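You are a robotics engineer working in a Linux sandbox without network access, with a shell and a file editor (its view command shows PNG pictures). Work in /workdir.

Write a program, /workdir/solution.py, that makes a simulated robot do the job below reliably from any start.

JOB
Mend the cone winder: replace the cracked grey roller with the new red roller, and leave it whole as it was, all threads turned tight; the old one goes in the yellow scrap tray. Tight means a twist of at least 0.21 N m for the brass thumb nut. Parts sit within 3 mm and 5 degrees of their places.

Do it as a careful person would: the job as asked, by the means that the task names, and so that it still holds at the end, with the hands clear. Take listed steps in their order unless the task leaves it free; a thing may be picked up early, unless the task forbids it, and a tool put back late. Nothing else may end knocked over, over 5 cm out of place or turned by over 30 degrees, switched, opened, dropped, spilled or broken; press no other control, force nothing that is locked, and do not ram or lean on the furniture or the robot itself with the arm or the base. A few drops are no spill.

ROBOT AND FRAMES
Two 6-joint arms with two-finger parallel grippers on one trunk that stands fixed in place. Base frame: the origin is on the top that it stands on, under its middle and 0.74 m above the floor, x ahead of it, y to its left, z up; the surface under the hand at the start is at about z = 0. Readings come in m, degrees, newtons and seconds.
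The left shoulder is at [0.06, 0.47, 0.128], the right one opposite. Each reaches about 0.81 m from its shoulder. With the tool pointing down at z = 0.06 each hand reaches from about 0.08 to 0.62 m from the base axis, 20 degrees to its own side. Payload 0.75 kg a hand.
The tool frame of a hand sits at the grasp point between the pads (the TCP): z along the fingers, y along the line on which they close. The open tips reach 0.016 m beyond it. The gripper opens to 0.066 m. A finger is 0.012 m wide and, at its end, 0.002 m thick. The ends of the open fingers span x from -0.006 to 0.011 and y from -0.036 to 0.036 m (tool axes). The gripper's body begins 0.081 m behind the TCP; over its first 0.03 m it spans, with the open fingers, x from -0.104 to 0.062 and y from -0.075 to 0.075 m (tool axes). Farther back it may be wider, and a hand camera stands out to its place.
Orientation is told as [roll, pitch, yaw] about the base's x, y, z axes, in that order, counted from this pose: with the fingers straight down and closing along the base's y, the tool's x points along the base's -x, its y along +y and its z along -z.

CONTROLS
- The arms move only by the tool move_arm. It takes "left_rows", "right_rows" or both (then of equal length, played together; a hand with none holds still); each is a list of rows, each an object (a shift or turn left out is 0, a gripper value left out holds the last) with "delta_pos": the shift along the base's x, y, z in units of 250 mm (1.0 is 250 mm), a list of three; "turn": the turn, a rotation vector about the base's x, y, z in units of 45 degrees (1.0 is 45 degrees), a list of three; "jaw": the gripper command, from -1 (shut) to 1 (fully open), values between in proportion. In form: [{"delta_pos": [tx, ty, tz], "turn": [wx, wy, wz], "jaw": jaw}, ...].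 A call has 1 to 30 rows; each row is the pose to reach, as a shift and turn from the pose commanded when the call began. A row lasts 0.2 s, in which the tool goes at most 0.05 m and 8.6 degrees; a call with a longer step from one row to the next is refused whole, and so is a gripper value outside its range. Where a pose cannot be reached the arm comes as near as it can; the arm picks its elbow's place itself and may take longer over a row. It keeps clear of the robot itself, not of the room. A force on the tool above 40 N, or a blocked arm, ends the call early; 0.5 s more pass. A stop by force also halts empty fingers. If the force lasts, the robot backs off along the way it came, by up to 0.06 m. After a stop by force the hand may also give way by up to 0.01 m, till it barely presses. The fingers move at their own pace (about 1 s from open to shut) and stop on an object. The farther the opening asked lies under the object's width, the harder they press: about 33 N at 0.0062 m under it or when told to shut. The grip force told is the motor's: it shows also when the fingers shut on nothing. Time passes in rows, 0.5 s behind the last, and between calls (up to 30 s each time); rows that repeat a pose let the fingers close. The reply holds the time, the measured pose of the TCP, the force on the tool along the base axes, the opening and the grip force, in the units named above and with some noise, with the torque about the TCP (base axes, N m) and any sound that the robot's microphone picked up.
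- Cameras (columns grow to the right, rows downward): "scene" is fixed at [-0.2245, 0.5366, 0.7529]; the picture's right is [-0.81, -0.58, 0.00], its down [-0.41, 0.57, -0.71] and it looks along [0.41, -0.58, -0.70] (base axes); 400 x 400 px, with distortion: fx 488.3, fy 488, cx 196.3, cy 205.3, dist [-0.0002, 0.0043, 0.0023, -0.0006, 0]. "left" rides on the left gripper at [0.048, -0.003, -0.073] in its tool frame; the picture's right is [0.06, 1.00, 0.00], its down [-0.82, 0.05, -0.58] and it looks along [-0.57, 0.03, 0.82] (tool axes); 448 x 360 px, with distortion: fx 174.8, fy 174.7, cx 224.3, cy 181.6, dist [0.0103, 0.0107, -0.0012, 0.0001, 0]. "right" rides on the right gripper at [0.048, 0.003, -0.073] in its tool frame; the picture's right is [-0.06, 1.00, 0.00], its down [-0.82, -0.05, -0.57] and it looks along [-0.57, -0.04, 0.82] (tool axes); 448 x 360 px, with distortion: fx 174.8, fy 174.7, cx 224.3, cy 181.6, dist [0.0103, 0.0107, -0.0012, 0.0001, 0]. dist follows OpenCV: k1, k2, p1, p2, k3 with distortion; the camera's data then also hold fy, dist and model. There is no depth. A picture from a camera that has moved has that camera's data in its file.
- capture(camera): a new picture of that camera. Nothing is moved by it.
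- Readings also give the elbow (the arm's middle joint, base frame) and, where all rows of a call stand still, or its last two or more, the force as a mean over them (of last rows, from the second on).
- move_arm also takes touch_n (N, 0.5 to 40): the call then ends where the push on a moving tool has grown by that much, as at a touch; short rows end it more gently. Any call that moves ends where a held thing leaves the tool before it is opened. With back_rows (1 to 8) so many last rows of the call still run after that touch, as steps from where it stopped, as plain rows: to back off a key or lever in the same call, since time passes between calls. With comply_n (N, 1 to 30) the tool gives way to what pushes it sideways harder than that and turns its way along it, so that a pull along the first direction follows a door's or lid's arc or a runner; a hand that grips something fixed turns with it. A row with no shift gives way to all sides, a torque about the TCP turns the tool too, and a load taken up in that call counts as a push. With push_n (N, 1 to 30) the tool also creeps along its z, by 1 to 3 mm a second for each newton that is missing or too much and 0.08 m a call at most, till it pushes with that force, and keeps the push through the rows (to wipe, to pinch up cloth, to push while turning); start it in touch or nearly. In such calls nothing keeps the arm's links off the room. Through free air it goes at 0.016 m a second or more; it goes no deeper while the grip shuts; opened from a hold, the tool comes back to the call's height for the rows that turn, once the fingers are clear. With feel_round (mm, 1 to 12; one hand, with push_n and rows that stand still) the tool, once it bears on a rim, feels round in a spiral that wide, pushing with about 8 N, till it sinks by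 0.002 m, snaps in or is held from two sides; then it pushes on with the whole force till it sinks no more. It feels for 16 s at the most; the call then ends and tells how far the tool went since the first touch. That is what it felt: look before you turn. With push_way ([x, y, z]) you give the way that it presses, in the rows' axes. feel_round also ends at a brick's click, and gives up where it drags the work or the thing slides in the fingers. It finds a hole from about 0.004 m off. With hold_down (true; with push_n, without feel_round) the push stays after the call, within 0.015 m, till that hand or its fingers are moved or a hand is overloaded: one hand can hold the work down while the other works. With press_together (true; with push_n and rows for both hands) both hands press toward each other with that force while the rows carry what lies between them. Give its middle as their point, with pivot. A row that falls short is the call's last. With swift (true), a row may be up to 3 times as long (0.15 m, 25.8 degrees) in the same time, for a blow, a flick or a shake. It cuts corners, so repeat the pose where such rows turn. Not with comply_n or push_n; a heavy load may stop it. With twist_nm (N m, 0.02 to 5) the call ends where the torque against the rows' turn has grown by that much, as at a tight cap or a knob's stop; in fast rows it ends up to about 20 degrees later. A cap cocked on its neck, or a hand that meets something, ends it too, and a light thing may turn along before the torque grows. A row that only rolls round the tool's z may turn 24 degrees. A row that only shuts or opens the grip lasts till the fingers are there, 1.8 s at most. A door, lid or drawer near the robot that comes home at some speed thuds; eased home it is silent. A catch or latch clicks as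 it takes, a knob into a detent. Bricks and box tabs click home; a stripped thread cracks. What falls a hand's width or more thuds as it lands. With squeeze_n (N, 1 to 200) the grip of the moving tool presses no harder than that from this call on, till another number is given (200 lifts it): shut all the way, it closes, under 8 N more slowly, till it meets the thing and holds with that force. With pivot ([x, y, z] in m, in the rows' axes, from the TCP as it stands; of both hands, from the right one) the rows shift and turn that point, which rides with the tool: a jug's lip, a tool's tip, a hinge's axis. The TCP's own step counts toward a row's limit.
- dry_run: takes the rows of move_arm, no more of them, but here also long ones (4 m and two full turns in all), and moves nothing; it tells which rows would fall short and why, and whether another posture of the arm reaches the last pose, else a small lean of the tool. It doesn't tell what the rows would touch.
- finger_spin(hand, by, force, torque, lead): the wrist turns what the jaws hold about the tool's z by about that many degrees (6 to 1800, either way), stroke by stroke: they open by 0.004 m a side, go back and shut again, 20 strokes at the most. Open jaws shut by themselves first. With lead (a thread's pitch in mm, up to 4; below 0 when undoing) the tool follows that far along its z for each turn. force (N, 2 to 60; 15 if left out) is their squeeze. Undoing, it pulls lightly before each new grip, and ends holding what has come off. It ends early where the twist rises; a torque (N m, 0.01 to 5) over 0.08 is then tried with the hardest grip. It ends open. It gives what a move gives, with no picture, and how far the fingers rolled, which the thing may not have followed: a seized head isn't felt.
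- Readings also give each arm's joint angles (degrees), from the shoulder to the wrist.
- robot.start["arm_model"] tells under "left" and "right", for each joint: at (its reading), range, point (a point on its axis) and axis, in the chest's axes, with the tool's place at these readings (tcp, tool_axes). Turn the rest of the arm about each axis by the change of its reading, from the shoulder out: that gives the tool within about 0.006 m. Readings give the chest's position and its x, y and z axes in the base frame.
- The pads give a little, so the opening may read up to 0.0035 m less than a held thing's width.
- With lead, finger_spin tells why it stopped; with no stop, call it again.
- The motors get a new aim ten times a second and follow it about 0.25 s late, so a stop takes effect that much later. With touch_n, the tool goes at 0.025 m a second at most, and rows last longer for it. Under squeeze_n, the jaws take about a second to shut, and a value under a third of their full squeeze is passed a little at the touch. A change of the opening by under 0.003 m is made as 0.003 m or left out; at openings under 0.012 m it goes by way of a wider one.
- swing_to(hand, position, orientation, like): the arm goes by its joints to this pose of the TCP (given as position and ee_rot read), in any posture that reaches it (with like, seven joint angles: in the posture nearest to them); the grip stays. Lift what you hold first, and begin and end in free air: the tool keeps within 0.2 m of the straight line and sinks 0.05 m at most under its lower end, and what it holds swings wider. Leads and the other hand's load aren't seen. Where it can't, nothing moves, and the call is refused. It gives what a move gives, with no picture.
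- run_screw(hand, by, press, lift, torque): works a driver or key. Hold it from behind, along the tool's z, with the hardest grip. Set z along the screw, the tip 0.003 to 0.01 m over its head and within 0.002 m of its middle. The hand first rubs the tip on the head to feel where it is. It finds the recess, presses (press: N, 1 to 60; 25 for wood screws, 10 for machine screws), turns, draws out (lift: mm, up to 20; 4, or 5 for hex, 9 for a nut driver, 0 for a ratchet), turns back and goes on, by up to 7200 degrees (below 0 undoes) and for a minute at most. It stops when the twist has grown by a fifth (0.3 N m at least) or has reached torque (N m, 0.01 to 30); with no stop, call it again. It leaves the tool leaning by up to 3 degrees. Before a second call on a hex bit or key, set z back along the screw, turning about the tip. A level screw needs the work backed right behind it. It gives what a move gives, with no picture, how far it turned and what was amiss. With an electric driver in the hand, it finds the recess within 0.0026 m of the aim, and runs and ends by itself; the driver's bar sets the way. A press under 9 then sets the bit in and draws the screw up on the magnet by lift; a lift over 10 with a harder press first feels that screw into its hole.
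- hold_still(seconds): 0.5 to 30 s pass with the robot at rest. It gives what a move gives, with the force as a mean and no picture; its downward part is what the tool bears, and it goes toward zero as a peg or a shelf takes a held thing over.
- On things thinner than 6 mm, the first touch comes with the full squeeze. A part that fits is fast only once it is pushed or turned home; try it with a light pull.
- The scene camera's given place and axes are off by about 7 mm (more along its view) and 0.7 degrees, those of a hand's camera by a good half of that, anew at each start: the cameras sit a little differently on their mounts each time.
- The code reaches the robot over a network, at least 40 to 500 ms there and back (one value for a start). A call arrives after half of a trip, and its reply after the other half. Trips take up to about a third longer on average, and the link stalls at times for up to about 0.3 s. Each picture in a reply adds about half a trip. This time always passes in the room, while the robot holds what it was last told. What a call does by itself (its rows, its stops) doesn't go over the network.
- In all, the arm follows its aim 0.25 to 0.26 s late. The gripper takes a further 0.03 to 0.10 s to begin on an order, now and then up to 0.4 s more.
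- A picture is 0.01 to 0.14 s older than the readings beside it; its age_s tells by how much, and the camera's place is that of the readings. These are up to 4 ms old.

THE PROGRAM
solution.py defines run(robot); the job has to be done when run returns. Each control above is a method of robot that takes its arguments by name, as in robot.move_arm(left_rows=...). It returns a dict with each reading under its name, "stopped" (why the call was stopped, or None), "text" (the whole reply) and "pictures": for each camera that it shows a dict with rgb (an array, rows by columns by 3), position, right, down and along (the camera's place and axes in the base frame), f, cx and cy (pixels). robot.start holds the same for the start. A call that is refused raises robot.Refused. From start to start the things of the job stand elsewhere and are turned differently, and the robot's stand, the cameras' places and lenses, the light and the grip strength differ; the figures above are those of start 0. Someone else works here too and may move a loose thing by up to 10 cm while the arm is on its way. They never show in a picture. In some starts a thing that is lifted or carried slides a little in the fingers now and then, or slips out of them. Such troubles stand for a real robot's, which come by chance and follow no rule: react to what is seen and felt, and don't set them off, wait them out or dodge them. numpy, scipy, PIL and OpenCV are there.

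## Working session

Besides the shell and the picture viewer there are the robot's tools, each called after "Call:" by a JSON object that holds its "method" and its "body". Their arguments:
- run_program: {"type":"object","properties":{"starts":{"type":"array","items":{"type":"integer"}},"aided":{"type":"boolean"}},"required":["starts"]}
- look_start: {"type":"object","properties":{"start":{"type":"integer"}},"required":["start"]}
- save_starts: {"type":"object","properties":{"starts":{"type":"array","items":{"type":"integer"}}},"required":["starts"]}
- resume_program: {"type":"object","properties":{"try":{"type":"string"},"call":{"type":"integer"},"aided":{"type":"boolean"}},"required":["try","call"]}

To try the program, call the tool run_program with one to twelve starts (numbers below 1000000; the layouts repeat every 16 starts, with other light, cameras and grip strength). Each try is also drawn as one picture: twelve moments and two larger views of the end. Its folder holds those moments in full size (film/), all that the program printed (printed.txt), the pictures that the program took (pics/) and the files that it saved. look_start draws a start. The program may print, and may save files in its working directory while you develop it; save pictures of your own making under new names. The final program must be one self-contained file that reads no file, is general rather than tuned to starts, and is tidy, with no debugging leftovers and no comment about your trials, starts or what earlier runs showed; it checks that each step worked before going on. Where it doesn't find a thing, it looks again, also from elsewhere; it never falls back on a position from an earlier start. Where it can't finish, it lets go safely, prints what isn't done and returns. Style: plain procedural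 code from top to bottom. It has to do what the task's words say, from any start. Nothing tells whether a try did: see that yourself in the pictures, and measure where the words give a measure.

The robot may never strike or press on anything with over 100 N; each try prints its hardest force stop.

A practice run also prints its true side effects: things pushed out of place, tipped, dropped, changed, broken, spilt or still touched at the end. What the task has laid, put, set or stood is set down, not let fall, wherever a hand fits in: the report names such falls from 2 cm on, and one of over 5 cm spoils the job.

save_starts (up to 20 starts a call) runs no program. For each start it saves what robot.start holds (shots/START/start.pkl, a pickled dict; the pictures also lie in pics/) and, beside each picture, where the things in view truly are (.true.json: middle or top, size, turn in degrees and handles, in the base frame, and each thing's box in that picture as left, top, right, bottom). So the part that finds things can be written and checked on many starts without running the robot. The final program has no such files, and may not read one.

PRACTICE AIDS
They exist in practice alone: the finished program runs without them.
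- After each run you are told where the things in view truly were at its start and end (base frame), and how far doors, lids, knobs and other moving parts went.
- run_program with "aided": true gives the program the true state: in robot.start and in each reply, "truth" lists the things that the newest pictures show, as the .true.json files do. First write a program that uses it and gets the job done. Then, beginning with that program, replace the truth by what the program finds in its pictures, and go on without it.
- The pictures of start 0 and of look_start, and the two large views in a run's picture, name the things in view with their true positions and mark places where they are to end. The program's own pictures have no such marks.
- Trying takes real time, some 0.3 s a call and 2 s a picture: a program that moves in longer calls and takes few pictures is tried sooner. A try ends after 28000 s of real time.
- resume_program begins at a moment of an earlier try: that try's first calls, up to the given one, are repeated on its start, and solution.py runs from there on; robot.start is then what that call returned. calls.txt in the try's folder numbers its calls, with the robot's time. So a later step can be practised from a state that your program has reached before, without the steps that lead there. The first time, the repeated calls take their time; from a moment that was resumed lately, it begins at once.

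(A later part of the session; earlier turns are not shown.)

```bash
cd /workdir && cat src/e_cal.py && sed -n 1,480p src/f_job.py
```

```text
# ---------------------------------------------------------------- calibration

def fit_fingers(arm, views):
    """Finds where the camera sits on the hand from the fingers' edges; gives that and its information."""
    steps = np.arange(-13, 13.1, 1.0) * MM
    grid = np.stack(np.meshgrid(steps, steps, steps), -1).reshape(-1, 3)
    score = -0.02 * (grid ** 2).sum(1) / (8 * MM) ** 2
    for view in views:
        points, tangents = finger_edges(view.width)
        normals = edge_normals(view, arm.mount, points, tangents)[1]
        light = cv2.GaussianBlur(np.log(view.image.mean(2) + 20), (0, 0), 1.2)
        pixels = project(view, arm.mount, points[None] - grid[:, None])
        slope = sum(sample(cv2.Sobel(light, -1, 1 - k, k), pixels) * normals[:, k] for k in (0, 1))
        score += np.clip(slope / 0.4, -0.3, 1).mean(1) / len(views)
    x = np.r_[grid[score.argmax()], 0, 0, 0]
    for reach in (3, 2, 2):
        founds = []
        for view in views:
            points, tangents = finger_edges(view.width)
            pixels, normals = edge_normals(view, moved(arm.mount, x), points, tangents)
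            offset, strength = find_edges(view, pixels, normals, DARK, reach)
            keep = (strength > 0.06) & (np.abs(pixels - [224, 180]) < [218, 174]).all(1)
            founds.append(np.c_[points, pixels + offset[:, None] * normals, normals][keep])

        def misses(y):
            each = [edge_misses(v, moved(arm.mount, y), found) for v, found in zip(views, founds)]
            return np.concatenate(each) / np.sqrt(len(views))

        x, info = solve(misses, x, CAL_SIGMA[:6], soft=0.4 / np.sqrt(len(views)), rounds=2)
    return x, info


def calibrate(arm, views, fits, fingers):
    """Solves for the arm's calibration from sightings of the winder; gives the winder's pose and each misfit."""
    slack = np.diag(np.r_[[0.4 * MM] * 3, [0.12 * DEG] * 3] ** 2)
    sights = []
    for view, found in zip(views, fits):
        seen = inverse(view.camera) @ found.pose
        spread = np.linalg.inv(found.info + np.eye(6)) + slack
        sights.append((view, seen, np.linalg.cholesky(np.linalg.inv(spread)).T))
    mount, mount_info = fingers
    mount_root = np.linalg.cholesky(np.linalg.inv(
        np.linalg.inv(mount_info + np.eye(6)) + np.diag(np.r_[[0.5 * MM] * 3, [0.2 * DEG] * 3] ** 2))).T

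    def misses(x):
        out = [mount_root @ (x[:6] - mount)]
        for view, seen, root in sights:
            camera = forward(arm, view.q + bend(x, view.torque))[0] @ true_mount(arm, x)
            out.append(root @ gap(np.eye(4), inverse(flat(*x[18:])) @ camera @ seen))
        return np.concatenate(out)

    rough = [*fits[-1].pose[:2, 3], yaw_of(fits[-1].pose)]
    x = np.r_[mount, arm.cal[6:], rough]
    sigma, mean = np.r_[CAL_SIGMA, 1, 1, 1], np.r_[CAL_MEAN, rough]
    x = solve(misses, x, sigma, mean, rounds=2)[0]
    x = solve(misses, x, sigma, mean, soft=3, rounds=2)[0]
    arm.cal = x[:18]
    arm.pose = true_pose(arm, arm.q)
    return flat(*x[18:]), np.linalg.norm(misses(x).reshape(-1, 6), axis=1)


# ---------------------------------------------------------------- getting about

class Trouble(Exception):
    """A step did not work."""


def must(worked, why):
    if not worked:
        raise Trouble(why)


HAND_YAW = {"left": -90 * DEG, "right": 90 * DEG}  # keeps the gripper's long side off the far edge of the table
LOOKOUTS = {"right": [(0.18, -0.15), (0.19, -0.3), (0.33, -0.5), (0.18, -0.02)],
            "left": [(0.18, 0.24), (0.18, 0.08), (0.25, 0.33)]}
GATE = (0.19, -0.31)     # the way between the winder and the right arm's side of the table
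SIDE = -0.42             # where that side begins
FAR, EDGE = 0.31, -0.34  # the leaflet stands in the corner beyond these
CORNER = [wedge(FAR / MM, 700, EDGE / MM, 300, 275, (100, 0))]
STANDS = [cone(0, 0, 45, 0, 45, 400), cone(60, 470, 95, 0, 55, 130), cone(60, -470, 95, 0, 55, 130)]  # the robot's


def polar(arm, point):
    """A point's distance and bearing from the arm's shoulder."""
    dx, dy = point[:2] - arm.points[0, :2]
    return np.hypot(dx, dy), np.arctan2(dy, dx)


def lean_to(arm, x, y, height=0.0):
    """How far the hand has to lean outward to get to a place with its elbow still well bent."""
    distance = polar(arm, np.array([x, y]))[0] + 0.7 * max(height - 0.15, 0)
    return np.interp(distance, [0.433, 0.66], [-10 * DEG, 38 * DEG])


def apart(a, b):
    return np.hypot(*(a[:2, 3] - b[:2, 3]))


def lowest(arm, pose):
    """The height of the fingertips, or of the underside of what they hold."""
    if arm.held:
        return apply(pose @ arm.grip, corners_of(*FORMS[arm.held].shape))[:, 2].min()
    return apply(pose, TIPS)[2]


def holds(arm):
    return abs(arm.width - FORMS[arm.held].width) < 4 * MM


def check_hold(arm):
    must(not arm.held or holds(arm), "the %s slipped" % arm.held)


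def move(arm, *goals, pace=0.03):
    arrived = travel(arm, goals, pace)
    check_hold(arm)
    must(arrived, "the %s arm was stopped: %s" % (arm.name, arm.reply["stopped"]))


def hand_points(width):
    """Points all over the two fingers and the gripper's body, in the tool's frame."""
    fingers = [ndimage.zoom(hull.reshape(2, 2, 2, 3), (4, 2.5, 1.5, 1), order=1) for hull in finger_hulls(width)]
    gripper = np.mgrid[-104:66:18j, -75:75:16j, -80:-150:2j].reshape(3, -1).T * MM
    return np.r_[np.reshape(fingers, (-1, 3)), gripper]


def obstacles(job, arm, but=None):
    """The bodies of the tray, the winder and the loose parts, as far as they are known."""
    bodies = job.tray + ([] if arm.winder is None else placed(winder_bodies(job.fitted), arm.winder))
    for name, (kind, pose) in job.places.items():
        bodies += [] if name == but else placed(FORMS[kind].shape, pose)
    return bodies


def cells_of(points):
    """Where points lie on a map of 2 m by 2 m round the robot, in millimetres."""
    return np.int32(np.clip(points[:, :2] / MM + 1000.5, 0, 1999))


def relief(bodies, margin):
    """The map of the bodies' heights, with each body widened by margin."""
    sections = []
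    for each in bodies:
        rings = np.linspace(each.low, each.high, 2 + int(np.linalg.norm((each.high - each.low).mean(0)) / 0.015))
        sections += list(np.hstack([rings[:-1], rings[1:]]))
    heights = np.full((2000, 2000), -1, np.float32)
    for corners in sorted(sections, key=lambda corners: corners[:, 2].max()):
        hull, top = cv2.convexHull(cells_of(corners)), corners[:, 2].max()
        cv2.fillConvexPoly(heights, hull, top)
        cv2.polylines(heights, [hull], True, top, max(round(2 * margin / MM), 1))
    return heights


def headroom(heights, points):
    """How far the points lie above a map of heights."""
    columns, rows = cells_of(points).T
    return (points[:, 2] - heights[rows, columns]).min()


def at_height(arm, pose, height):
    return raised(pose, height - lowest(arm, pose))


def waypoints(arm, goal):
    """Closely spaced poses on the way to the goal."""
    stops = [arm.pose, goal]
    if arm.name == "right" and (arm.pose[1, 3] < SIDE) != (goal[1, 3] < SIDE):
        stops.insert(1, shift(*GATE, goal[2, 3]) @ down(HAND_YAW["right"]))
    for k in reversed(range(1, len(stops))):
        a, b = stops[k - 1:k + 1]
        if abs(yaw_of(a) - yaw_of(b)) > 150 * DEG:  # the wrist can't roll right round
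            stops.insert(k, shift(*(a + b)[:3, 3] / 2) @ down((yaw_of(a) + yaw_of(b)) / 2))
    poses = stops[:1]
    for a, b in zip(stops, stops[1:]):
        way = gap(a, b)
        count = int(max(np.hypot(*way[:2]) / 0.02, np.linalg.norm(way[3:]) / (12 * DEG))) + 1
        poses += [moved(a, way * (k + 1) / count) for k in range(count)]
    return poses


def go_over(job, arm, goal):
    """Goes to the goal, or above it where it lies low; a part is carried no higher than it has to be."""
    poses, ground = waypoints(arm, goal), relief(obstacles(job, arm), 0.02)
    points = hand_points(max(arm.width, (arm.jaw + 1) * OPEN / 2))
    if arm.held:
        points = np.r_[points, apply(arm.grip, corners_of(*FORMS[arm.held].shape))]
    ends = [lowest(arm, arm.pose), lowest(arm, goal)]
    needs = [0.012 - headroom(ground, apply(at_height(arm, pose, 0), points)) for pose in poses]
    needs = np.maximum(ndimage.maximum_filter1d(needs, 3), 0.03 if arm.held else max(0.1, min(ends)))
    needs[[0, -1]] = np.maximum(needs[[0, -1]], ends)
    steps = np.arange(len(poses))
    heights = (needs - 0.02 * np.abs(steps - steps[:, None])).max(1)
    if heights[0] > ends[0] + 5 * MM:
        move(arm, at_height(arm, arm.pose, heights[0]), pace=0.015)
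    move(arm, *[at_height(arm, pose, height) for pose, height in zip(poses[1:], heights[1:])])


def look_down(job, arm, x, y, height=0.22):
    """A picture from above a place, or from as near as the leaflet and the robot itself allow."""
    if x > FAR - 0.04 and y > EDGE - 0.12:
        x, y = (x, EDGE - 0.12) if y < EDGE else (FAR - 0.04, y)
    x = max(x, np.interp(abs(y), [0.1, 0.2, 0.3, 0.38], [0.15, 0.06, 0.06, 0.21]))
    go_over(job, arm, shift(x, y, height) @ down(HAND_YAW[arm.name], lean_to(arm, x, y, height)))
    return capture(arm)


def retire(job, arm):
    x, y = (0.25, 0.35) if arm.name == "left" else (0.24, -0.39)
    go_over(job, arm, shift(x, y, 0.24) @ down(HAND_YAW[arm.name] / 2))


# ---------------------------------------------------------------- finding the winder

UNKNOWN = np.r_[[20 * MM] * 2, 15 * MM, [4 * DEG] * 2, 6 * DEG]    # how far a thing may lie from a guess
LOOSE = np.r_[[8 * MM] * 2, 4 * MM, [1.5 * DEG] * 2, 6 * DEG]
TILTED = np.r_[[8 * MM] * 2, 4 * MM, [10 * DEG] * 2, 6 * DEG]
RESTING = np.r_[[8 * MM] * 2, 0.8 * MM, [1 * DEG] * 2, 6 * DEG]
KNOWN = np.r_[[3 * MM] * 2, 1.5 * MM, [0.3 * DEG] * 2, 1 * DEG]
SEATED = np.r_[[0.7 * MM] * 2, 5 * MM, [1 * DEG] * 2, 2 * DEG]
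CAUGHT = np.r_[[2.5 * MM] * 2, 5 * MM, [8 * DEG] * 3]
IN_HAND = np.r_[4 * MM, 0.5 * MM, 1.5 * MM, 0.5 * DEG, 1.5 * DEG, 0.5 * DEG]
SLID = np.r_[10 * MM, 2 * MM, 6 * MM, 0.5 * DEG, 1.5 * DEG, 0.5 * DEG]
ASKEW = np.r_[6 * MM, 1 * MM, 6 * MM, 8 * DEG, 12 * DEG, 1 * DEG]


def level(pose, height=0.0):
    return flat(*pose[:2, 3], yaw_of(pose), height)


def blind(arm, view, margin=2):
    return hidden(view, [(FORMS[arm.held].shape, view.tool @ arm.grip)] if arm.held else [], margin)


def is_good(found, count, share=0.6):
    """Whether that share of a fit's edges match, and that many of them; fewer do where the share is higher."""
    return found.share > share and merit(found) >= share * count


def merit(found):
    return found.share * found.count


def best(fits):
    return max(fits, key=merit)


def find(view, bodies, mask, near, radius, period, sigma, ignored=0):
    """The fits of a thing at this pose and all round it; ignored pixels start no fit."""
    cell = 4 * MM if np.abs(bodies[-1].low).max() > 0.065 else 2 * MM
    yaws = np.arange(0, max(period, DEG), 5 * DEG)
    return [fit(view, bodies, pose, sigma, mask, (10, 7, 5, 3, 2, 2) if cell > 3 * MM else (5, 3, 2, 2))
            for pose in [near] + search(view, bodies, mask | ignored, near[:3, 3], radius, yaws, cell, 5)]


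def find_winder(job, arm, sigma):
    for x, y in LOOKOUTS[arm.name][::3] * 2 if arm.name == "right" else [(0.18, 0.08), (0.2, 0.15)] * 2:
        view = look_down(job, arm, x, y, 0.25)
        found = best(find(view, winder_bodies(job.fitted), blind(arm, view, 6), flat(x, y), 0.3, ONE_WAY, sigma))
        if is_good(found, 80):
            arm.winder = level(found.pose)
            return
    raise Trouble("the winder is not to be seen")


def see_grip(job, arm, view):
    """Measures how the part in the hand sits; False if it isn't made out."""
    check_hold(arm)
    mask = hidden(view, [(winder_bodies(job.fitted, arm.held), arm.winder)] if arm.tied else [], 1)
    each, guess = FORMS[arm.held], view.tool @ arm.grip
    found = best(fit(view, each.shape, guess, IN_HAND, mask, reaches) for reaches in ((2, 2, 2), (5, 3, 2, 2)))
    if not is_good(found, 35, 0.75) and arm.held not in job.fitted:
        wide = best(fit(view, each.shape, guess, sigma, mask, (16, 12, 8, 5, 3, 3, 2, 2), each.hold)
                    for sigma in (SLID, ASKEW))
        found = wide if merit(wide) > 1.3 * merit(found) else found
    seen = is_good(found, 35) or is_good(found, 130, 0.45)
    if seen:
        arm.grip = inverse(view.tool) @ found.pose
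    return seen


def look(job, arm):
    """Measures the winder, and how the part in the hand sits, in one picture."""
    view = capture(arm)
    if arm.held:  # on the winder it may be too hidden
        must(see_grip(job, arm, view) or arm.tied, "the %s is not to be seen in the hand" % arm.held)
    bodies, mask = winder_bodies(job.fitted), blind(arm, view)
    found = fit(view, bodies, level(arm.winder), KNOWN, mask, (5, 3, 2, 2))
    if not is_good(found, 60):
        found = best([found, fit(view, bodies, level(arm.winder), LOOSE, mask, (14, 10, 7, 5, 3, 2, 2))])
    must(is_good(found, 70, 0.48), "the winder is not where it was")
    arm.winder = found.pose
    return view


def seat_offset(job, arm, name, lifts, sigmas=(SEATED,)):
    """How far a part is seen from its place on the winder, at about one of these lifts; None if it isn't there."""
    view = look(job, arm)
    mask = hidden(view, [(winder_bodies(job.fitted, name), arm.winder)])
    seat = arm.winder @ PARTS[name].seat
    found = best(fit(view, FORMS[name].shape, raised(seat, lift), sigma, mask, (7, 5, 3, 2, 2))
                 for lift, sigma in product(lifts, sigmas))
    return gap(seat, found.pose) if is_good(found, 20) else None


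# Looks that calibrate an arm: outward from the pin, sideways, height, roll, lean and opening.
SURVEY = [(-0.06, 0, 0.19, 0, -12, 0.066), (-0.1, 0, 0.13, 0, 0, 0.05), (-0.09, -0.03, 0.175, 35, 0, 0.04),
          (-0.02, 0, 0.18, -45, 0, 0.066), (0.02, 0, 0.185, -85, 0, 0.05), (0, 0, 0.185, -110, -15, 0.066),
          (-0.05, 0, 0.22, -30, 10, 0.033), (-0.02, 0, 0.18, 0, 25, 0.066)]


def survey(job, arm):
    """Calibrates the arm on the winder, seen from several sides; False if the looks don't agree."""
    views, fits, fingers = [], [], None
    side = 1 if arm.name == "right" else -1
    for out, across, height, roll, lean, width in SURVEY:
        distance, bearing = polar(arm, arm.winder[:3, 3])
        reach = 0.52 + 0.2 * np.sin(min(lean, 20) * DEG) - 0.7 * (height - 0.13)
        goal = flat(*arm.points[0, :2], bearing) @ shift(min(distance + out, reach), side * across, height)
        arm.jaw = 2 * width / OPEN - 1
        if height > arm.pose[2, 3] + 0.03:
            move(arm, raised(arm.pose, 0.03))
        move(arm, goal @ down(side * roll * DEG, lean * DEG))
        view = capture(arm)
        found = fit(view, winder_bodies(job.fitted, reach=3), arm.winder, UNKNOWN / min(1 + len(views), 4),
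                    hidden(view, margin=3), (14, 9, 5, 3, 2, 2))
        if not is_good(found, 60):
            continue
        views.append(view)
        fits.append(found)
        if len(views) in (1, 4, 7):
            fingers = fit_fingers(arm, views)
        arm.winder, misfits = calibrate(arm, views, fits, fingers)
    return len(views) >= 6 and misfits[1:].max() < 8


# ---------------------------------------------------------------- things on the table

# Where the parts that come off are best put down, the room that each needs, and what it takes up along x and y.
SPOTS = {"far nut": (0.3, -0.485, 0.04, 0.016, 0.016), "near nut": (0.355, -0.485, 0.035, 0.016, 0.016),
         "bar": (0.3, -0.625, 0.07, 0.06, 0.016), "core": (0.395, -0.56, 0.06, 0.024, 0.024),
         "turning": (0.5, -0.62, 0.085, 0, 0)}
PUSH = 0.055                        # how far the fingers go to push a part out of a tight place
DECKS = np.array([2, 14, 32]) * MM  # the heights of the table or what lies flat on it, the base and the crank wheel


def choose_spots(job, arm):
    """Picks bare patches of table on the right arm's side: one for each part, and one to right a fallen part on."""
    cell = 4 * MM
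    xs, ys = np.arange(0.1, 0.65, cell), np.arange(-0.8, -0.3, cell)
    gx, gy = np.meshgrid(xs, ys, indexing="ij")
    distance = np.hypot(gx - arm.points[0, 0], gy - arm.points[0, 1])
    wanted = (distance > 0.2) & (distance < 0.48) & (gx > 0.22) & (gy < SIDE - 0.035)
    bare = np.zeros(gx.shape, np.uint8)
    for x, y in [(0.32, -0.45), (0.4, -0.58)]:
        view = look_down(job, arm, x, y)
        pixels = plane_pixels(view, xs, ys, 0.0)
        light = np.log(cv2.GaussianBlur(sample(view.image, pixels), (0, 0), 0.8) + 10)
        hue, seen = light - light.mean(2, keepdims=True), is_free(hidden(view, margin=4), pixels)
        usual = np.median(hue[seen & wanted], axis=0)
        bare |= seen & (np.linalg.norm(hue - usual, axis=2) < 0.5 * np.linalg.norm(usual) + 0.02)
    for name, (x, y, needs, half_x, half_y) in SPOTS.items():
        room = cv2.distanceTransform(bare, cv2.DIST_L2, 5) * cell
        if name == "turning":  # the hand leans far over toward +y
            room = np.minimum(room, np.roll(room, -int(0.12 / cell), axis=1))
        cost = np.hypot(gx - x, gy - y) + 20 * np.maximum(needs - room, 0) + 9 * ~wanted
        i, j = np.unravel_index(cost.argmin(), cost.shape)
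        must(room[i, j] > 0.03, "there is no room on the table")
        job.spots[name] = flat(xs[i], ys[j], 0 if half_x > half_y else HAND_YAW["right"])
        bare[(np.abs(gx - xs[i]) < half_x) & (np.abs(gy - ys[j]) < half_y)] = 0


def find_tray(job, arm):
    for x, y in LOOKOUTS[arm.name] * 2:
        view = look_down(job, arm, x, y)
        found = best(find(view, TRAY, blind(arm, view, 3), flat(x, y), 0.22, np.pi / 2, LOOSE))
        if is_good(found, 50, 0.5):
            job.tray = placed(TRAY, found.pose)
            return found.pose
    raise Trouble("the tray is not to be seen")


def find_keep_out(job, arm):
    """The room that the hand keeps out of: round the leaflet and behind it or, if that isn't made out, its corner."""
    view = look_down(job, arm, *LOOKOUTS[arm.name][0], 0.25)
    mask = hidden(view, [(winder_bodies(job.fitted), arm.winder)])
    fits = find(view, LEAFLET, mask, flat(FAR + 0.11, -0.06), 0.15, BOTH_WAYS, LOOSE)
    for found in sorted(fits, key=merit, reverse=True):
        yaw = wrap(yaw_of(found.pose), BOTH_WAYS)
        if is_good(found, 60, 0.7) and abs(yaw) < 25 * DEG:
            return placed(AROUND_LEAFLET, flat(*found.pose[:2, 3], yaw))
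    return CORNER


def off_deck(arm, pose):
    """How far a loose part is seen from resting on the table, the winder's base or its crank wheel."""
    x, y, z = apply(inverse(arm.winder), pose[:3, 3])
    off_base, off_wheel = max(abs(x + 0.028) - 0.109, abs(y) - 0.064), np.hypot(x + 0.073, y) - 0.052
    under = [off_base > 0.006, off_base < 0.008 and off_wheel > 0, off_wheel < 0.02]
    return np.abs(z - DECKS[under]).min()


def is_vacant(job, arm, name, pose):
    """Whether a place lies within reach, and clear of the leaflet, the robot's stands and the other parts."""
    return (polar(arm, pose[:3, 3])[0] < 0.66 and headroom(relief(arm.keep_out + STANDS, 0), pose[None, :3, 3]) > 0
            and all(apart(pose, at) > 0.02 for other, (_, at) in job.places.items() if other != name))


def fits_on_decks(arm, view, each, mask, near, radius, ignored):
    """A form's fits on each surface near a place."""
    fits = []
    for deck in DECKS[:3 if apart(near, arm.winder) < radius + 0.14 else 1]:
        area = (raised(near, deck - near[2, 3]), radius)
        if deck > DECKS[0] and radius > 0.12:
            area = (arm.winder @ shift(-0.028, 0, deck), 0.12)
        fits += find(view, each.shape, mask, *area, each.period, LOOSE, ignored)
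    return fits


def fit_leaning(view, shape, mask, rough):
    """The fit of a part that leans on an edge, in a list, if it is clearly better than its rough upright fit."""
    pivot, tilts = shift(0, 0, 0.015), np.arange(-36, 37, 12) * DEG
    starts = [rough.pose @ pivot @ twist([0, 0, 0, *tilt, 0]) @ inverse(pivot) for tilt in product(tilts, tilts)]
    found = best(fit(view, shape, start, TILTED, mask, (7, 5, 3, 3, 2, 2), pivot[2, 3]) for start in starts)
    return [found] if found.share > rough.share + 0.15 and found.pose[2, 2] > np.cos(55 * DEG) else []


def screen(job, arm, view):
    """The pixels that the fingers and what stands on the winder's base hide."""
    return hidden(view, [(winder_bodies(job.fitted)[:-len(BASE)], arm.winder)])


def see_loose(job, arm, view, name, near, radius, share, count):
    """The forms and poses in which a part shows near a place, with that share of its edges; the likeliest first."""
    mask, hued = screen(job, arm, view), of_hue(view, PARTS[name].hue)
    ignored = 1 - cv2.dilate(np.uint8(hued), np.ones((9, 9)))
    falls = PARTS[name].falls if name in job.unsure else []
    may_lean = name in job.unsure and radius < 0.12 and apart(near, job.spots["turning"]) > 0.04
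    sightings = []
    for kind, seen in [(name, view), *product(falls, (view, silhouette(view)))]:
        fits = fits_on_decks(arm, seen, FORMS[kind], mask, near, radius, ignored)
        if may_lean and seen is view and kind in (name, *STANDING) and 0.35 < best(fits).share < 0.8:
            fits += fit_leaning(view, FORMS[kind].shape, mask, best(fits))
        least = share + 0.15 * (kind == "bar on its edge")  # any straight edge looks somewhat like that
        for found in fits:
            filled, off = filled_share(view, FORMS[kind].shape, found.pose, mask, hued), off_deck(arm, found.pose)
            if (is_good(found, count, least) and (filled > 0.25 or is_good(found, 55, 0.55)) and off < 0.014
                    and is_vacant(job, arm, name, found.pose)):
                sightings.append((found.share + 0.5 * np.log(found.count) + 0.3 * filled - 12 * off, kind, found.pose))
    return [sighting[1:] for sighting in sorted(sightings, key=lambda sighting: -sighting[0])]


def find_spare(job, arm, name):
    for x, y in LOOKOUTS[arm.name][1:] + LOOKOUTS[arm.name]:
        sightings = see_loose(job, arm, look_down(job, arm, x, y, 0.2), name, flat(x, y), 0.22, 0.5, 20)
        if sightings:
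            job.places[name] = sightings[0]
            return
    raise Trouble("the %s is not to be seen" % name)


def opening_for(kind):
    return FORMS[kind].width + (0.02 if "core" in kind else 0.016)


def squared(kind, pose, yaw):
    """A form's pose between fingers that close on it at this yaw: they leave it only its tilt about their line."""
    hold, tilt = FORMS[kind].hold, np.arcsin(pose[:2, 2] @ [np.cos(yaw), np.sin(yaw)])
    rot = turn([0, 0, yaw]) @ turn([0, tilt if abs(tilt) > 5 * DEG else 0, 0])
    return frame(rot, apply(pose, [0, 0, hold])) @ shift(0, 0, -hold)


def reach_for(job, arm, name, kind, pose):
    """The tool's pose that takes a loose part from above with room for the hand; None if there is none."""
    each, usual = FORMS[kind], HAND_YAW[arm.name]
    middle = usual * 2 / 3  # of the yaws that the wrist reaches all over this side
    turns = np.r_[wrap(yaw_of(pose) - middle, np.pi)]
    if each.period == ROUND:
        downhill = wrap(np.arctan2(pose[1, 2], pose[0, 2]) - middle, np.pi)
        turns = np.arange(-90, 115, 12) * DEG if pose[2, 2] > np.cos(15 * DEG) else np.r_[downhill]
    grounds = [relief(obstacles(job, arm, name) + arm.keep_out, margin) for margin in (4 * MM, 2 * MM, 0)]
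    points, alongs = hand_points(opening_for(kind)), [0, 0.036, -0.036] if name == "bar" else [0]
    for along, ground, lean in product(alongs, grounds, np.r_[0, 15, -15, 30, -28, 40] * DEG):
        x, y, z = apply(pose, [along, 0, each.hold])
        for yaw in sorted(middle + turns, key=lambda yaw: abs(yaw - usual)):
            goal = flat(x, y, yaw, z - each.hold) @ inverse(grip_on(kind, lean))
            if headroom(ground, apply(goal, points)) > -4 * MM and reaches(arm, raised(goal, 0.09), goal):
                return goal
    return None


def is_screened(job, arm, view, kind, pose):
    """Whether the winder's posts and parts or the fingers hide much of a form at this pose."""
    mask = screen(job, arm, view)
    return filled_share(view, FORMS[kind].shape, pose, 0 * mask, mask > 0) > 0.5


def is_over(arm, goal):
    return apart(goal, arm.pose) < 0.01 and np.linalg.norm(gap(goal, arm.pose)[3:]) < 14 * DEG


def close_in(job, arm, name, pose):
    """Comes down over a place as far as there is room; gives the form and pose of the part there and the way to it."""
    arm.jaw = 1.0
    view, goal = look_down(job, arm, *pose[:2, 3], 0.13), None
    for above, share, count in [(0.06, 0.5, 15), (0.03, 0.55, 22), (None, 0.6, 25)]:
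        sightings = see_loose(job, arm, view, name, pose, 0.024, share, count)
        if sightings:
            kind, pose = sightings[0]
        elif goal is None or not is_screened(job, arm, view, kind, pose):
            return None, None, None
        way = reach_for(job, arm, name, kind, pose)
        goal = goal if way is None and above else way  # a closer look may still show room
        if goal is None or above is None and is_over(arm, goal):
            break
        arm.jaw = 2 * opening_for(kind) / OPEN - 1
        if not is_over(arm, goal):
            go_over(job, arm, goal)
        move(arm, raised(goal, above or 0.03))
        view = capture(arm)
    return kind, pose, goal


def likely_places(job, arm, name):
    """Yields where a loose part was last, then where it seems to show from all over this arm's side."""
    last, tried = job.places[name][1], []
    yield last
    for x, y in sorted(LOOKOUTS[arm.name] + [tuple(last[:2, 3])], key=lambda at: np.hypot(*(at - last[:2, 3]))):
        arm.jaw = 1.0
        for _, pose in see_loose(job, arm, look_down(job, arm, x, y, 0.2), name, flat(x, y), 0.22, 0.4, 10)[:4]:
            if all(apart(pose, other) > 0.02 for other in tried):
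                tried.append(pose)
                yield pose


def open_ways(bodies, corners):
    """The level directions in which a part with these corners can be pushed, those to the most room first."""
    ways = [turn([0, 0, heading])[:, 0] for heading in np.arange(0, 360, 20) * DEG]
    grounds = [relief(bodies, margin) for margin in (0, 0.005, 0.012, 0.025, 0.04, 0.07)]
    free = np.array([[[headroom(ground, corners + length * way) > -4 * MM for length in (PUSH / 2, PUSH)]
                      for ground in grounds] for way in ways])
    return [ways[k] for k in np.argsort(-free.sum((1, 2))) if free[k, 0].all()]
```

```bash
cd /workdir && sed -n 481,1000p src/f_job.py
```

```text
def pushes_for(job, arm, name, kind, pose):
    """Yields the tool's poses at both ends of pushes with shut fingers that give a loose part more room."""
    shape, bodies = placed(FORMS[kind].shape, pose), obstacles(job, arm, name) + arm.keep_out + STANDS
    corners, own, ground, hand = corners_of(*shape), relief(shape, 3 * MM), relief(bodies, 2 * MM), hand_points(0)
    middle = (corners.min(0) + corners.max(0)) / 2 * [1, 1, 0]
    heights = np.linspace(corners[:, 2].min() + 4 * MM, -headroom(own, middle[None]) - 6 * MM, 3)
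    tilts = sorted(product(np.arange(-30, 31, 15) * DEG, repeat=2), key=np.linalg.norm)[:21]
    for tilt, way, height, aside, yaw in product(tilts, open_ways(bodies, corners), heights, (0, 6 * MM, -6 * MM),
                                                 HAND_YAW[arm.name] * np.r_[1, 0.5, 0, 1.5, 1.85]):
        amid = twist([*middle + [aside * way[1], -aside * way[0], height], *tilt, 0]) @ down(yaw) @ shift(*-TIPS)
        points = apply(amid, hand)
        back = next(back for back in np.arange(0.01, 0.3, 0.004) if headroom(own, points - back * way) > 0)
        if all(headroom(ground, points + (step - back) * way) > 2 * MM for step in np.linspace(0, PUSH, 6)):
            yield shift(*-back * way) @ amid, shift(*(PUSH - back) * way) @ amid


def push_clear(job, arm, name, kind, pose):
    """Pushes a part out of a tight place, in short steps and only as far as it yields; False if there is no way."""
    pushes = islice(pushes_for(job, arm, name, kind, pose), 0, 120, 3)
    start, end = next((ends for ends in pushes if reaches(arm, raised(ends[0], 0.09), *ends)), (None, None))
    if start is None:
        return False
    arm.jaw = -1.0
    go_over(job, arm, start)
    move(arm, raised(start, 0.04))
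    must(slide(arm, start, TIPS), "the fingers did not get down beside the %s" % name)
    for share in np.linspace(0, 1, 10)[1:]:
        goal = moved(start, share * gap(start, end))
        if not nudge(arm, goal, TIPS) or apart(arm.pose, goal) > 6 * MM:
            break
    job.places[name] = kind, moved(pose, gap(start, arm.pose) * [1, 1, 0, 0, 0, 0])
    move(arm, raised(arm.pose, 0.03), pace=0.01)
    return True


def locate(job, arm, name):
    """Finds a loose part, gives it room if need be, and ends close above it; gives what close_in gives."""
    for _ in range(4):
        cramped = []
        for place in likely_places(job, arm, name):
            kind, pose, goal = close_in(job, arm, name, place)
            if goal is not None:
                job.places[name] = kind, pose
                return kind, pose, goal
            cramped += [(kind, pose)] if kind else []
        if not any(push_clear(job, arm, name, kind, pose) for kind, pose in cramped):
            break
    raise Trouble("the %s is not to be seen within reach" % name)


# ---------------------------------------------------------------- taking and setting down

TURNING_LEAN = -40 * DEG  # a quarter turn from this lean keeps the gripper off the table


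def shut_on(arm, kind, grip, squeeze=25):
    before = arm.width
    set_jaw(arm, 0, squeeze_n=squeeze)
    if abs(arm.width - FORMS[kind].width) > 3 * MM:
        set_jaw(arm, before)
        raise Trouble("the fingers missed the %s" % kind)
    arm.held, arm.grip = kind, grip


def let_go(arm, margin=0.016):
    set_jaw(arm, FORMS[arm.held].width + margin)
    arm.held, arm.tied = None, False


def foot(arm):
    return arm.grip[:3, 3]


def lean_of(arm):
    """How far the hand leans when the part in it rests as it did."""
    return -np.arcsin(arm.grip[0, 2])


def refind(view, kind, pose, sigma):
    """The better fit of a form on the table near this pose, by its edges or by its silhouette."""
    shape, mask = FORMS[kind].shape, hidden(view)
    fits = [fit(seen, shape, pose, sigma, mask, (8, 5, 3, 2, 2)) for seen in (view, silhouette(view))]
    return max(fits, key=lambda found: found.share)


def get_round(arm, kind, goal):
    """Lowers the open fingers round a form, less widely open if they are held up; False if they still are."""
    if slide(arm, goal, PAD):
        return settle(arm, goal, PAD, height=1 * MM)
    if 4 * MM < arm.pose[2, 3] - goal[2, 3] < 0.015:
        nudge(arm, goal, PAD, 4 * MM)
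        set_jaw(arm, FORMS[kind].width + 0.006)
        slide(arm, goal, PAD)
    return arm.pose[2, 3] - goal[2, 3] < 5 * MM


def take_from_table(job, arm, name):
    """Takes a loose part from above; one that lies ready on the turning spot is taken with the hand leaning."""
    (kind, pose, goal), spot = locate(job, arm, name), job.spots["turning"]
    pose = squared(kind, pose, yaw_of(pose if FORMS[kind].period == ONE_WAY else goal))
    if kind != name and apart(pose, spot) < 0.025 and abs(yaw_of(pose) - yaw_of(spot)) < 20 * DEG:
        move(arm, raised(pose @ inverse(grip_on(kind, TURNING_LEAN)), 0.025))
        found = refind(capture(arm), kind, pose, RESTING)
        must(is_good(found, 15, 0.4), "the %s is not where it was" % name)
        pose = level(found.pose, found.pose[2, 3])
        goal = pose @ inverse(grip_on(kind, TURNING_LEAN))
    if not get_round(arm, kind, goal):
        move(arm, raised(arm.pose, 0.03), pace=0.01)
        push_clear(job, arm, name, kind, pose)
        raise Trouble("the hand did not get down to the %s" % name)
    shut_on(arm, kind, inverse(arm.pose) @ pose)
    arm.grip[1, 3] = 0
    del job.places[name]
    move(arm, raised(arm.pose, 0.02), pace=0.01)


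def set_down(job, arm, name, spot):
    """Lowers the held part onto a spot until it rests there, lets go and draws back."""
    go_over(job, arm, spot @ inverse(arm.grip))
    move(arm, raised(spot, 0.02) @ inverse(arm.grip), pace=0.02)
    see_grip(job, arm, capture(arm))
    move(arm, raised(spot, 0.008) @ inverse(arm.grip), pace=0.005)
    slide(arm, raised(spot, -10 * MM) @ inverse(arm.grip), foot(arm), 3.5 * MM, 2.5)
    job.places[name] = arm.held, level(arm.pose @ arm.grip, spot[2, 3])
    let_go(arm)
    move(arm, raised(arm.pose, 0.035), pace=0.01)


def check_place(job, arm, name):
    kind, pose = job.places[name]
    found = refind(capture(arm), kind, pose, LOOSE)
    must(is_good(found, 30, 0.45), "the %s is not where it was put" % name)
    job.places[name] = kind, found.pose


def lay_for_righting(job, arm, name):
    """Lays a fallen part ready for turning or, where the hand has taken it leaning, gives it a quarter turn."""
    spot = job.spots["turning"]
    if arm.held == "bar on its edge":  # let go at a slant, it tips over
        spot = job.spots[name] @ frame(turn([30 * DEG, 0, 0]), (0, 0, 2 * MM))
    elif arm.held != name and abs(lean_of(arm) - TURNING_LEAN) < 6 * DEG:
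        spot = spot @ frame(turn([0, -np.pi / 2, 0]), (0, 0, -corners_of(*FORMS[arm.held].shape)[:, 0].min()))
    set_down(job, arm, name, spot)


# ---------------------------------------------------------------- parts on the winder

def on_winder(arm, name, grip, lift=0.0, yaw=0.0, aside=(0, 0)):
    """The tool's pose that has a part, held so, this far over its place on the winder."""
    return arm.winder @ PARTS[name].seat @ flat(*aside, yaw, lift) @ inverse(grip)


def over_seat(arm):
    """The held part's pose, seen from its place on the winder."""
    return inverse(arm.winder @ PARTS[arm.held].seat) @ arm.pose @ arm.grip


def lift_of(arm):
    return over_seat(arm)[2, 3]


def way_in(arm, name):
    """The grip on a part on the winder and its yaw; the left hand has to lean to reach that far."""
    if arm.name == "right":
        return grip_on(name), 0.0
    seat = arm.winder @ PARTS[name].seat
    return grip_on(name, max(lean_to(arm, *seat[:2, 3]), 0)), polar(arm, seat[:3, 3])[1] - yaw_of(seat)


def come_down_to(job, arm, name):
    """Brings the open fingers round a part that sits on the winder."""
    (grip, yaw), lift = way_in(arm, name), job.fitted[name]
    arm.jaw = 1.0
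    go_over(job, arm, on_winder(arm, name, grip, lift, yaw))
    look(job, arm)
    arm.jaw = 2 * opening_for(name) / OPEN - 1
    move(arm, on_winder(arm, name, grip, lift + 0.03, yaw))
    look(job, arm)
    must(slide(arm, on_winder(arm, name, grip, lift, yaw), PAD), "the hand did not get down to the %s" % name)


def is_held_well(arm, leeway=1.0):
    """Whether the held part is upright in the fingers, and they have it by its middle."""
    return -arm.grip[2, 2] > np.cos(leeway * 7 * DEG) and abs(arm.grip[0, 3]) < leeway * 0.013


def draw_off(job, arm):
    """Notes where the held part sits, and lifts it straight up until it is clear of the winder; False if it sticks."""
    name = arm.held
    if name in job.fitted:
        job.centres.setdefault(name, np.clip(over_seat(arm)[:2, 3], -1.2 * MM, 1.2 * MM))
    tip, stride, pulls = (STUD_TOP, 3, 1) if "nut" in name else (PIN_TOP, 8, 3)
    goal = at_height(arm, arm.pose, (tip + 8) * MM)
    went = any(holds(arm) and slide(arm, goal, foot(arm), stride * MM, 7) for _ in range(pulls))
    check_hold(arm)
    if went:
        arm.tied = False
        job.fitted.pop(name, None)
        look(job, arm)
    return went


def take_off(job, arm, name):
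    come_down_to(job, arm, name)
    grip, yaw = way_in(arm, name)
    goal = on_winder(arm, name, grip, job.fitted[name], yaw)
    must(settle(arm, goal, PAD, 0.5 * MM), "the hand did not get round the %s" % name)
    shut_on(arm, name, inverse(arm.pose) @ goal @ grip)
    arm.tied = True
    look(job, arm)
    must(draw_off(job, arm), "the %s sticks" % name)


TRIES = np.array([(0, 0), (0, 0), (0, 0), (0, -1), (1, 0), (0, 1), (-1, 0), (0, 0), (1, 1), (-1, -1), (1, -1),
                  (-1, 1), (2, 0), (0, 2), (-2, 0), (0, -2)]) * 0.7 * MM


def pass_tip(job, arm, tip, centre):
    """Lowers the held part over a tip; where it is blocked, it allows for the hand's drift and tries round about."""
    name, drift = arm.held, np.zeros(2)
    entry = tip - PARTS[name].seat[2, 3]
    if lift_of(arm) < entry - 2.5 * MM:
        return
    for aside in centre + TRIES:
        if lift_of(arm) < entry + 2 * MM:
            dip(arm, lift_of(arm) - entry - 4 * MM)
        else:
            slide(arm, on_winder(arm, name, arm.grip, entry + 4 * MM, 0, centre), foot(arm))
        look(job, arm)
        must(is_held_well(arm, 1.6), "the %s has shifted in the fingers" % name)
        settle(arm, on_winder(arm, name, arm.grip, entry + 3 * MM, 0, aside - drift), foot(arm), 0.3 * MM)
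        arm.tied = True
        dip(arm, lift_of(arm) - entry + 7 * MM)
        drift = np.clip(drift + 0.4 * (over_seat(arm)[:2, 3] - aside), -1.5 * MM, 1.5 * MM)
        look(job, arm)
        askew = abs(over_seat(arm)[2, 0]) * (0.047 if name == "bar" else 0)  # one end may be caught on its stud
        if lift_of(arm) + askew < entry - 2.8 * MM:
            return
    raise Trouble("the %s does not go on" % name)


def put_on(job, arm):
    """Lowers the held part onto its place, a nut onto the start of its thread, and lets go."""
    name = arm.held
    rest, centre = FREE if "nut" in name else 0.0, job.centres.get(name, job.centres["core"])
    go_over(job, arm, on_winder(arm, name, arm.grip))
    look(job, arm)
    if rest:
        move(arm, on_winder(arm, name, arm.grip, 0.022), pace=0.02)
    for tip in PARTS[name].tips:
        pass_tip(job, arm, tip, centre)
    for attempt in range(2 if rest else 5):
        if lift_of(arm) > rest + 1 * MM:
            if attempt and not rest:  # it may be caught on a shoulder
                wiggle(arm)
            goal = on_winder(arm, name, arm.grip, rest - 4 * MM, 0, centre)
            slide(arm, goal, foot(arm), (3 if rest else 6) * MM, 6)
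            look(job, arm)
    must(lift_of(arm) < 8 * MM, "the %s does not go down" % name)
    let_go(arm, 0.009 if rest else 0.016)
    job.fitted[name] = rest


def check_seat(job, arm, name):
    if lowest(arm, arm.pose) < PARTS[name].seat[2, 3] + FORMS[name].hold:
        slide(arm, raised(arm.pose, 0.02), PAD, 0.01)
    offset = seat_offset(job, arm, name, [0.0])
    must(offset is not None and np.linalg.norm(offset[:3]) < 2.5 * MM, "the %s does not sit in its place" % name)


# ---------------------------------------------------------------- the thumb nuts

SWING = 45 * DEG     # the open fingers clear the roller's pin within this roll to either side
FACET = 45 * DEG     # the turn from one of a nut's flats to the next
STEP = 0.23 * MM     # what a stroke from side to side lifts a nut
FREE = 5.5 * MM      # the length of the thread
TIGHT = 0.38         # the wrist's torque, its own friction included, at a nut that is well over 0.21 N m


def grip_nut(job, arm, name, yaw):
    grip = grip_on(name)
    goal = on_winder(arm, name, grip, job.fitted[name], yaw)
    must(settle(arm, goal, PAD, 0.8 * MM, 2.5 * MM, 6), "the hand is held up at the %s" % name)
    shut_on(arm, name, inverse(arm.pose) @ goal @ grip, 200)
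    arm.tied = True


def roll(arm, by, **options):
    """Turns the hand about its own axis, counter-clockwise from above, the other joints slack."""
    q = arm.q.copy()
    q[5] += by * np.sign(forward(arm, q)[1][5, 5])
    return step_to(arm, q, **options)


def unscrew(job, arm, name):
    """Turns a nut counter-clockwise, stroke by stroke, and from the end of its thread on tries to lift it."""
    come_down_to(job, arm, name)
    for stroke in range(46):
        if job.fitted[name] == FREE and stroke % 9 == 0:
            grip_nut(job, arm, name, 0.0)
            look(job, arm)
            if draw_off(job, arm):
                return
            let_go(arm, 0.009)
        grip_nut(job, arm, name, -SWING)
        must(roll(arm, 2 * SWING), "the %s does not turn" % name)
        job.fitted[name] = min(job.fitted[name] + STEP, FREE)
        let_go(arm, 0.009)
        if stroke % 5 == 0:
            look(job, arm)
    raise Trouble("the %s does not come off" % name)


def run_down(job, arm, name):
    """Turns a nut clockwise, stroke by stroke, until it meets the bar; gives the hand's yaw there."""
    for stroke in range(1, 40):
        grip_nut(job, arm, name, SWING)
        free = roll(arm, -2 * SWING, twist_nm=0.25)
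        yaw = yaw_of(over_seat(arm))
        let_go(arm, 0.009)
        job.fitted[name] = max(job.fitted[name] - STEP, 0)
        if stroke % 4 == 0 or not free:
            offset = seat_offset(job, arm, name, [job.fitted[name]])
            must(offset is not None, "the %s is not on its stud" % name)
            job.fitted[name] = np.clip(offset[2], 0, FREE)
            if not free and offset[2] < 1.2 * MM:
                return yaw
    raise Trouble("the %s does not run down" % name)


def tighten(job, arm, name, yaw):
    """Turns a nut on by its flats, in small steps, until two readings in a row show it tight; gives their torque."""
    job.fitted[name] = 0.0
    for _ in range(4):
        grip_nut(job, arm, name, yaw % FACET)
        torques = [0.0]
        while len(torques) < 14 and min(torques[-2:]) < TIGHT:
            goal = on_winder(arm, name, grip_on(name), 0, yaw_of(over_seat(arm)) - 2.5 * DEG)
            must(nudge(arm, goal, PAD, 0), "the hand is held up at the %s" % name)
            torques.append(arm.reply[arm.name + "_ft_torque"][2])
        yaw = yaw_of(over_seat(arm))
        let_go(arm, 0.009)
        if min(torques[-2:]) >= TIGHT:
            return np.mean(torques[-2:])
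        look(job, arm)
    raise Trouble("the %s does not get tight" % name)


# ---------------------------------------------------------------- the steps of the job

def prepare(job, arm, name):
    """Moves the other arm out of the way, finds the winder and calibrates this arm on it."""
    retire(job, job.left if arm is job.right else job.right)
    if arm is job.right:
        go_over(job, arm, shift(0.2, -0.2, 0.26) @ down(0))
    find_winder(job, arm, UNKNOWN)
    must(survey(job, arm), "the %s arm's looks at the winder don't agree" % arm.name)
    arm.jaw = 1.0
    arm.keep_out = find_keep_out(job, arm)
    if arm is job.right:
        find_spare(job, arm, "red roller")
        choose_spots(job, arm)


def fetch(job, arm, name):
    """Gets the part into the hand from wherever it is; one that has fallen over and goes back on is righted."""
    if not arm.held and name in job.fitted:
        (unscrew if "nut" in name else take_off)(job, arm, name)
    for _ in range(7):
        ready = arm.held == name and see_grip(job, arm, capture(arm)) and is_held_well(arm)
        if ready or arm.held and name == "grey roller":
            job.unsure.discard(name)
            return
        if arm.held:
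            lay_for_righting(job, arm, name)
        take_from_table(job, arm, name)
    raise Trouble("the %s does not stand upright" % name)


def park(job, arm, name):
    fetch(job, arm, name)
    set_down(job, arm, name, job.spots[name])
    check_place(job, arm, name)


def in_tray(arm, tray):
    """The held part's spot in the middle of the tray, turned so that the hand leans across its arm."""
    yaw = polar(arm, tray[:3, 3])[1] + 90 * DEG - yaw_of(inverse(arm.grip))
    return flat(*tray[:2, 3], yaw, 4 * MM)


def lies_in(job, arm, name, tray):
    """Whether the part shows in the tray, standing or lying."""
    arm.jaw = 1.0
    view = look_down(job, arm, *tray[:2, 3], 0.13)
    return filled_share(view, TRAY_INSIDE, tray, hidden(view), of_hue(view, PARTS[name].hue)) > 0.006


def scrap(job, arm, name):
    tray = find_tray(job, arm)
    if name not in job.places or not lies_in(job, arm, name, tray):
        fetch(job, arm, name)
        job.spots[name] = in_tray(arm, tray)
        go_over(job, arm, job.spots[name] @ inverse(arm.grip))
        view = capture(arm)
        found = fit(view, TRAY, level(tray), UNKNOWN / 2, blind(arm, view), (12, 8, 5, 3, 2, 2))
        must(is_good(found, 50, 0.5), "the tray is not where it was")
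        set_down(job, arm, name, in_tray(arm, found.pose))
        must(lies_in(job, arm, name, found.pose), "the %s is not in the tray" % name)
    retire(job, arm)


def refit(job, arm, name):
    if arm.held or job.fitted.get(name) != 0:
        fetch(job, arm, name)
        put_on(job, arm)
    check_seat(job, arm, name)


def screw_on(job, arm, name):
    if name in job.fitted:
        come_down_to(job, arm, name)
    else:
        fetch(job, arm, name)
        put_on(job, arm)
    torque = tighten(job, arm, name, run_down(job, arm, name))
    nudge(arm, on_winder(arm, name, grip_on(name)), PAD, 0)
    check_seat(job, arm, name)
    print("The %s is tight: the wrist read %.2f N m." % (name, torque))


def recover(job, arm, name):
    """Frees the hand from the winder, and looks where the winder is now and whether the part is on it."""
    job.unsure.add(name)
    if arm.held and not holds(arm):
        job.places[name] = name, level(arm.pose)
        let_go(arm)
    if arm.tied and ("nut" in name and name in job.fitted or not draw_off(job, arm)):
        let_go(arm, 0.009)
    if apart(arm.pose, arm.winder) > 0.15 and name not in job.fitted:
        return
    grip, yaw = way_in(arm, name)
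    go_over(job, arm, on_winder(arm, name, grip, 0, yaw))
    try:
        look(job, arm)
    except Trouble:
        find_winder(job, arm, LOOSE)
        go_over(job, arm, on_winder(arm, name, grip, 0, yaw))
    if not arm.held:
        set_jaw(arm, OPEN)
        tips = PARTS[name].tips - PARTS[name].seat[2, 3]
        offset = seat_offset(job, arm, name, [0.0, FREE, *tips[tips < 0.03]], (SEATED, CAUGHT))
        job.fitted.pop(name, None)
        job.places.setdefault(name, (name, level(arm.pose)))
        if offset is not None:
            del job.places[name]
            job.fitted[name] = np.clip(offset[2], 0, FREE) if "nut" in name else offset[2] * (offset[2] > 2 * MM)
            if name == "bar" and offset[2] > 0.012:  # one edge may hang low
                job.fitted[name] -= 7 * MM


def give_up(job, arm, name):
    """Leaves what the hand holds on the winder or sets it down, and takes the hand away."""
    for _ in range(3):
        try:
            if arm.held and holds(arm) and not arm.tied:
                set_down(job, arm, name, job.spots[name if arm is job.left else "turning"])
            if arm.held:
                let_go(arm, 0.009)
            retire(job, arm)
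            return
        except (Trouble, arm.robot.Refused) as trouble:
            print("The hand is not clear yet: %s." % trouble)


STEPS = [
    ("calibrate the right arm", prepare, "right", None),
    ("take off the cone core", park, "right", "core"),
    ("unscrew the far nut", park, "right", "far nut"),
    ("unscrew the near nut", park, "right", "near nut"),
    ("take off the bar", park, "right", "bar"),
    ("calibrate the left arm", prepare, "left", None),
    ("put the grey roller in the tray", scrap, "left", "grey roller"),
    ("fit the red roller", refit, "right", "red roller"),
    ("put the bar back", refit, "right", "bar"),
    ("screw the far nut tight", screw_on, "right", "far nut"),
    ("screw the near nut tight", screw_on, "right", "near nut"),
    ("put the cone core back", refit, "right", "core"),
    ("take the hand away", lambda job, arm, name: retire(job, arm), "right", None),
]


def carry_out(job, step, arm, name):
    for attempt in range(6):
        try:
            if attempt and name:
                recover(job, arm, name)
            step(job, arm, name)
            return True
        except (Trouble, arm.robot.Refused) as trouble:
            print("Trouble: %s." % trouble)
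    give_up(job, arm, name)
    return False


def run(robot):
    # What is known of the parts: the lifts of those on the winder, where over their seats they were seen to sit, the
    # forms and poses of the loose ones, where each is to be put down, and which may not stand upright.
    job = SimpleNamespace(left=make_arm(robot, "left"), right=make_arm(robot, "right"),
                          fitted={name: 0.0 for name in PARTS if name != "red roller"}, centres={}, places={},
                          spots={}, unsure={"red roller"}, tray=[])
    for done, (_, step, side, name) in enumerate(STEPS):
        if not carry_out(job, step, getattr(job, side), name):
            print("Not done: %s." % "; ".join(text for text, *_ in STEPS[done:]))
            return
    print("The winder is mended.")
```

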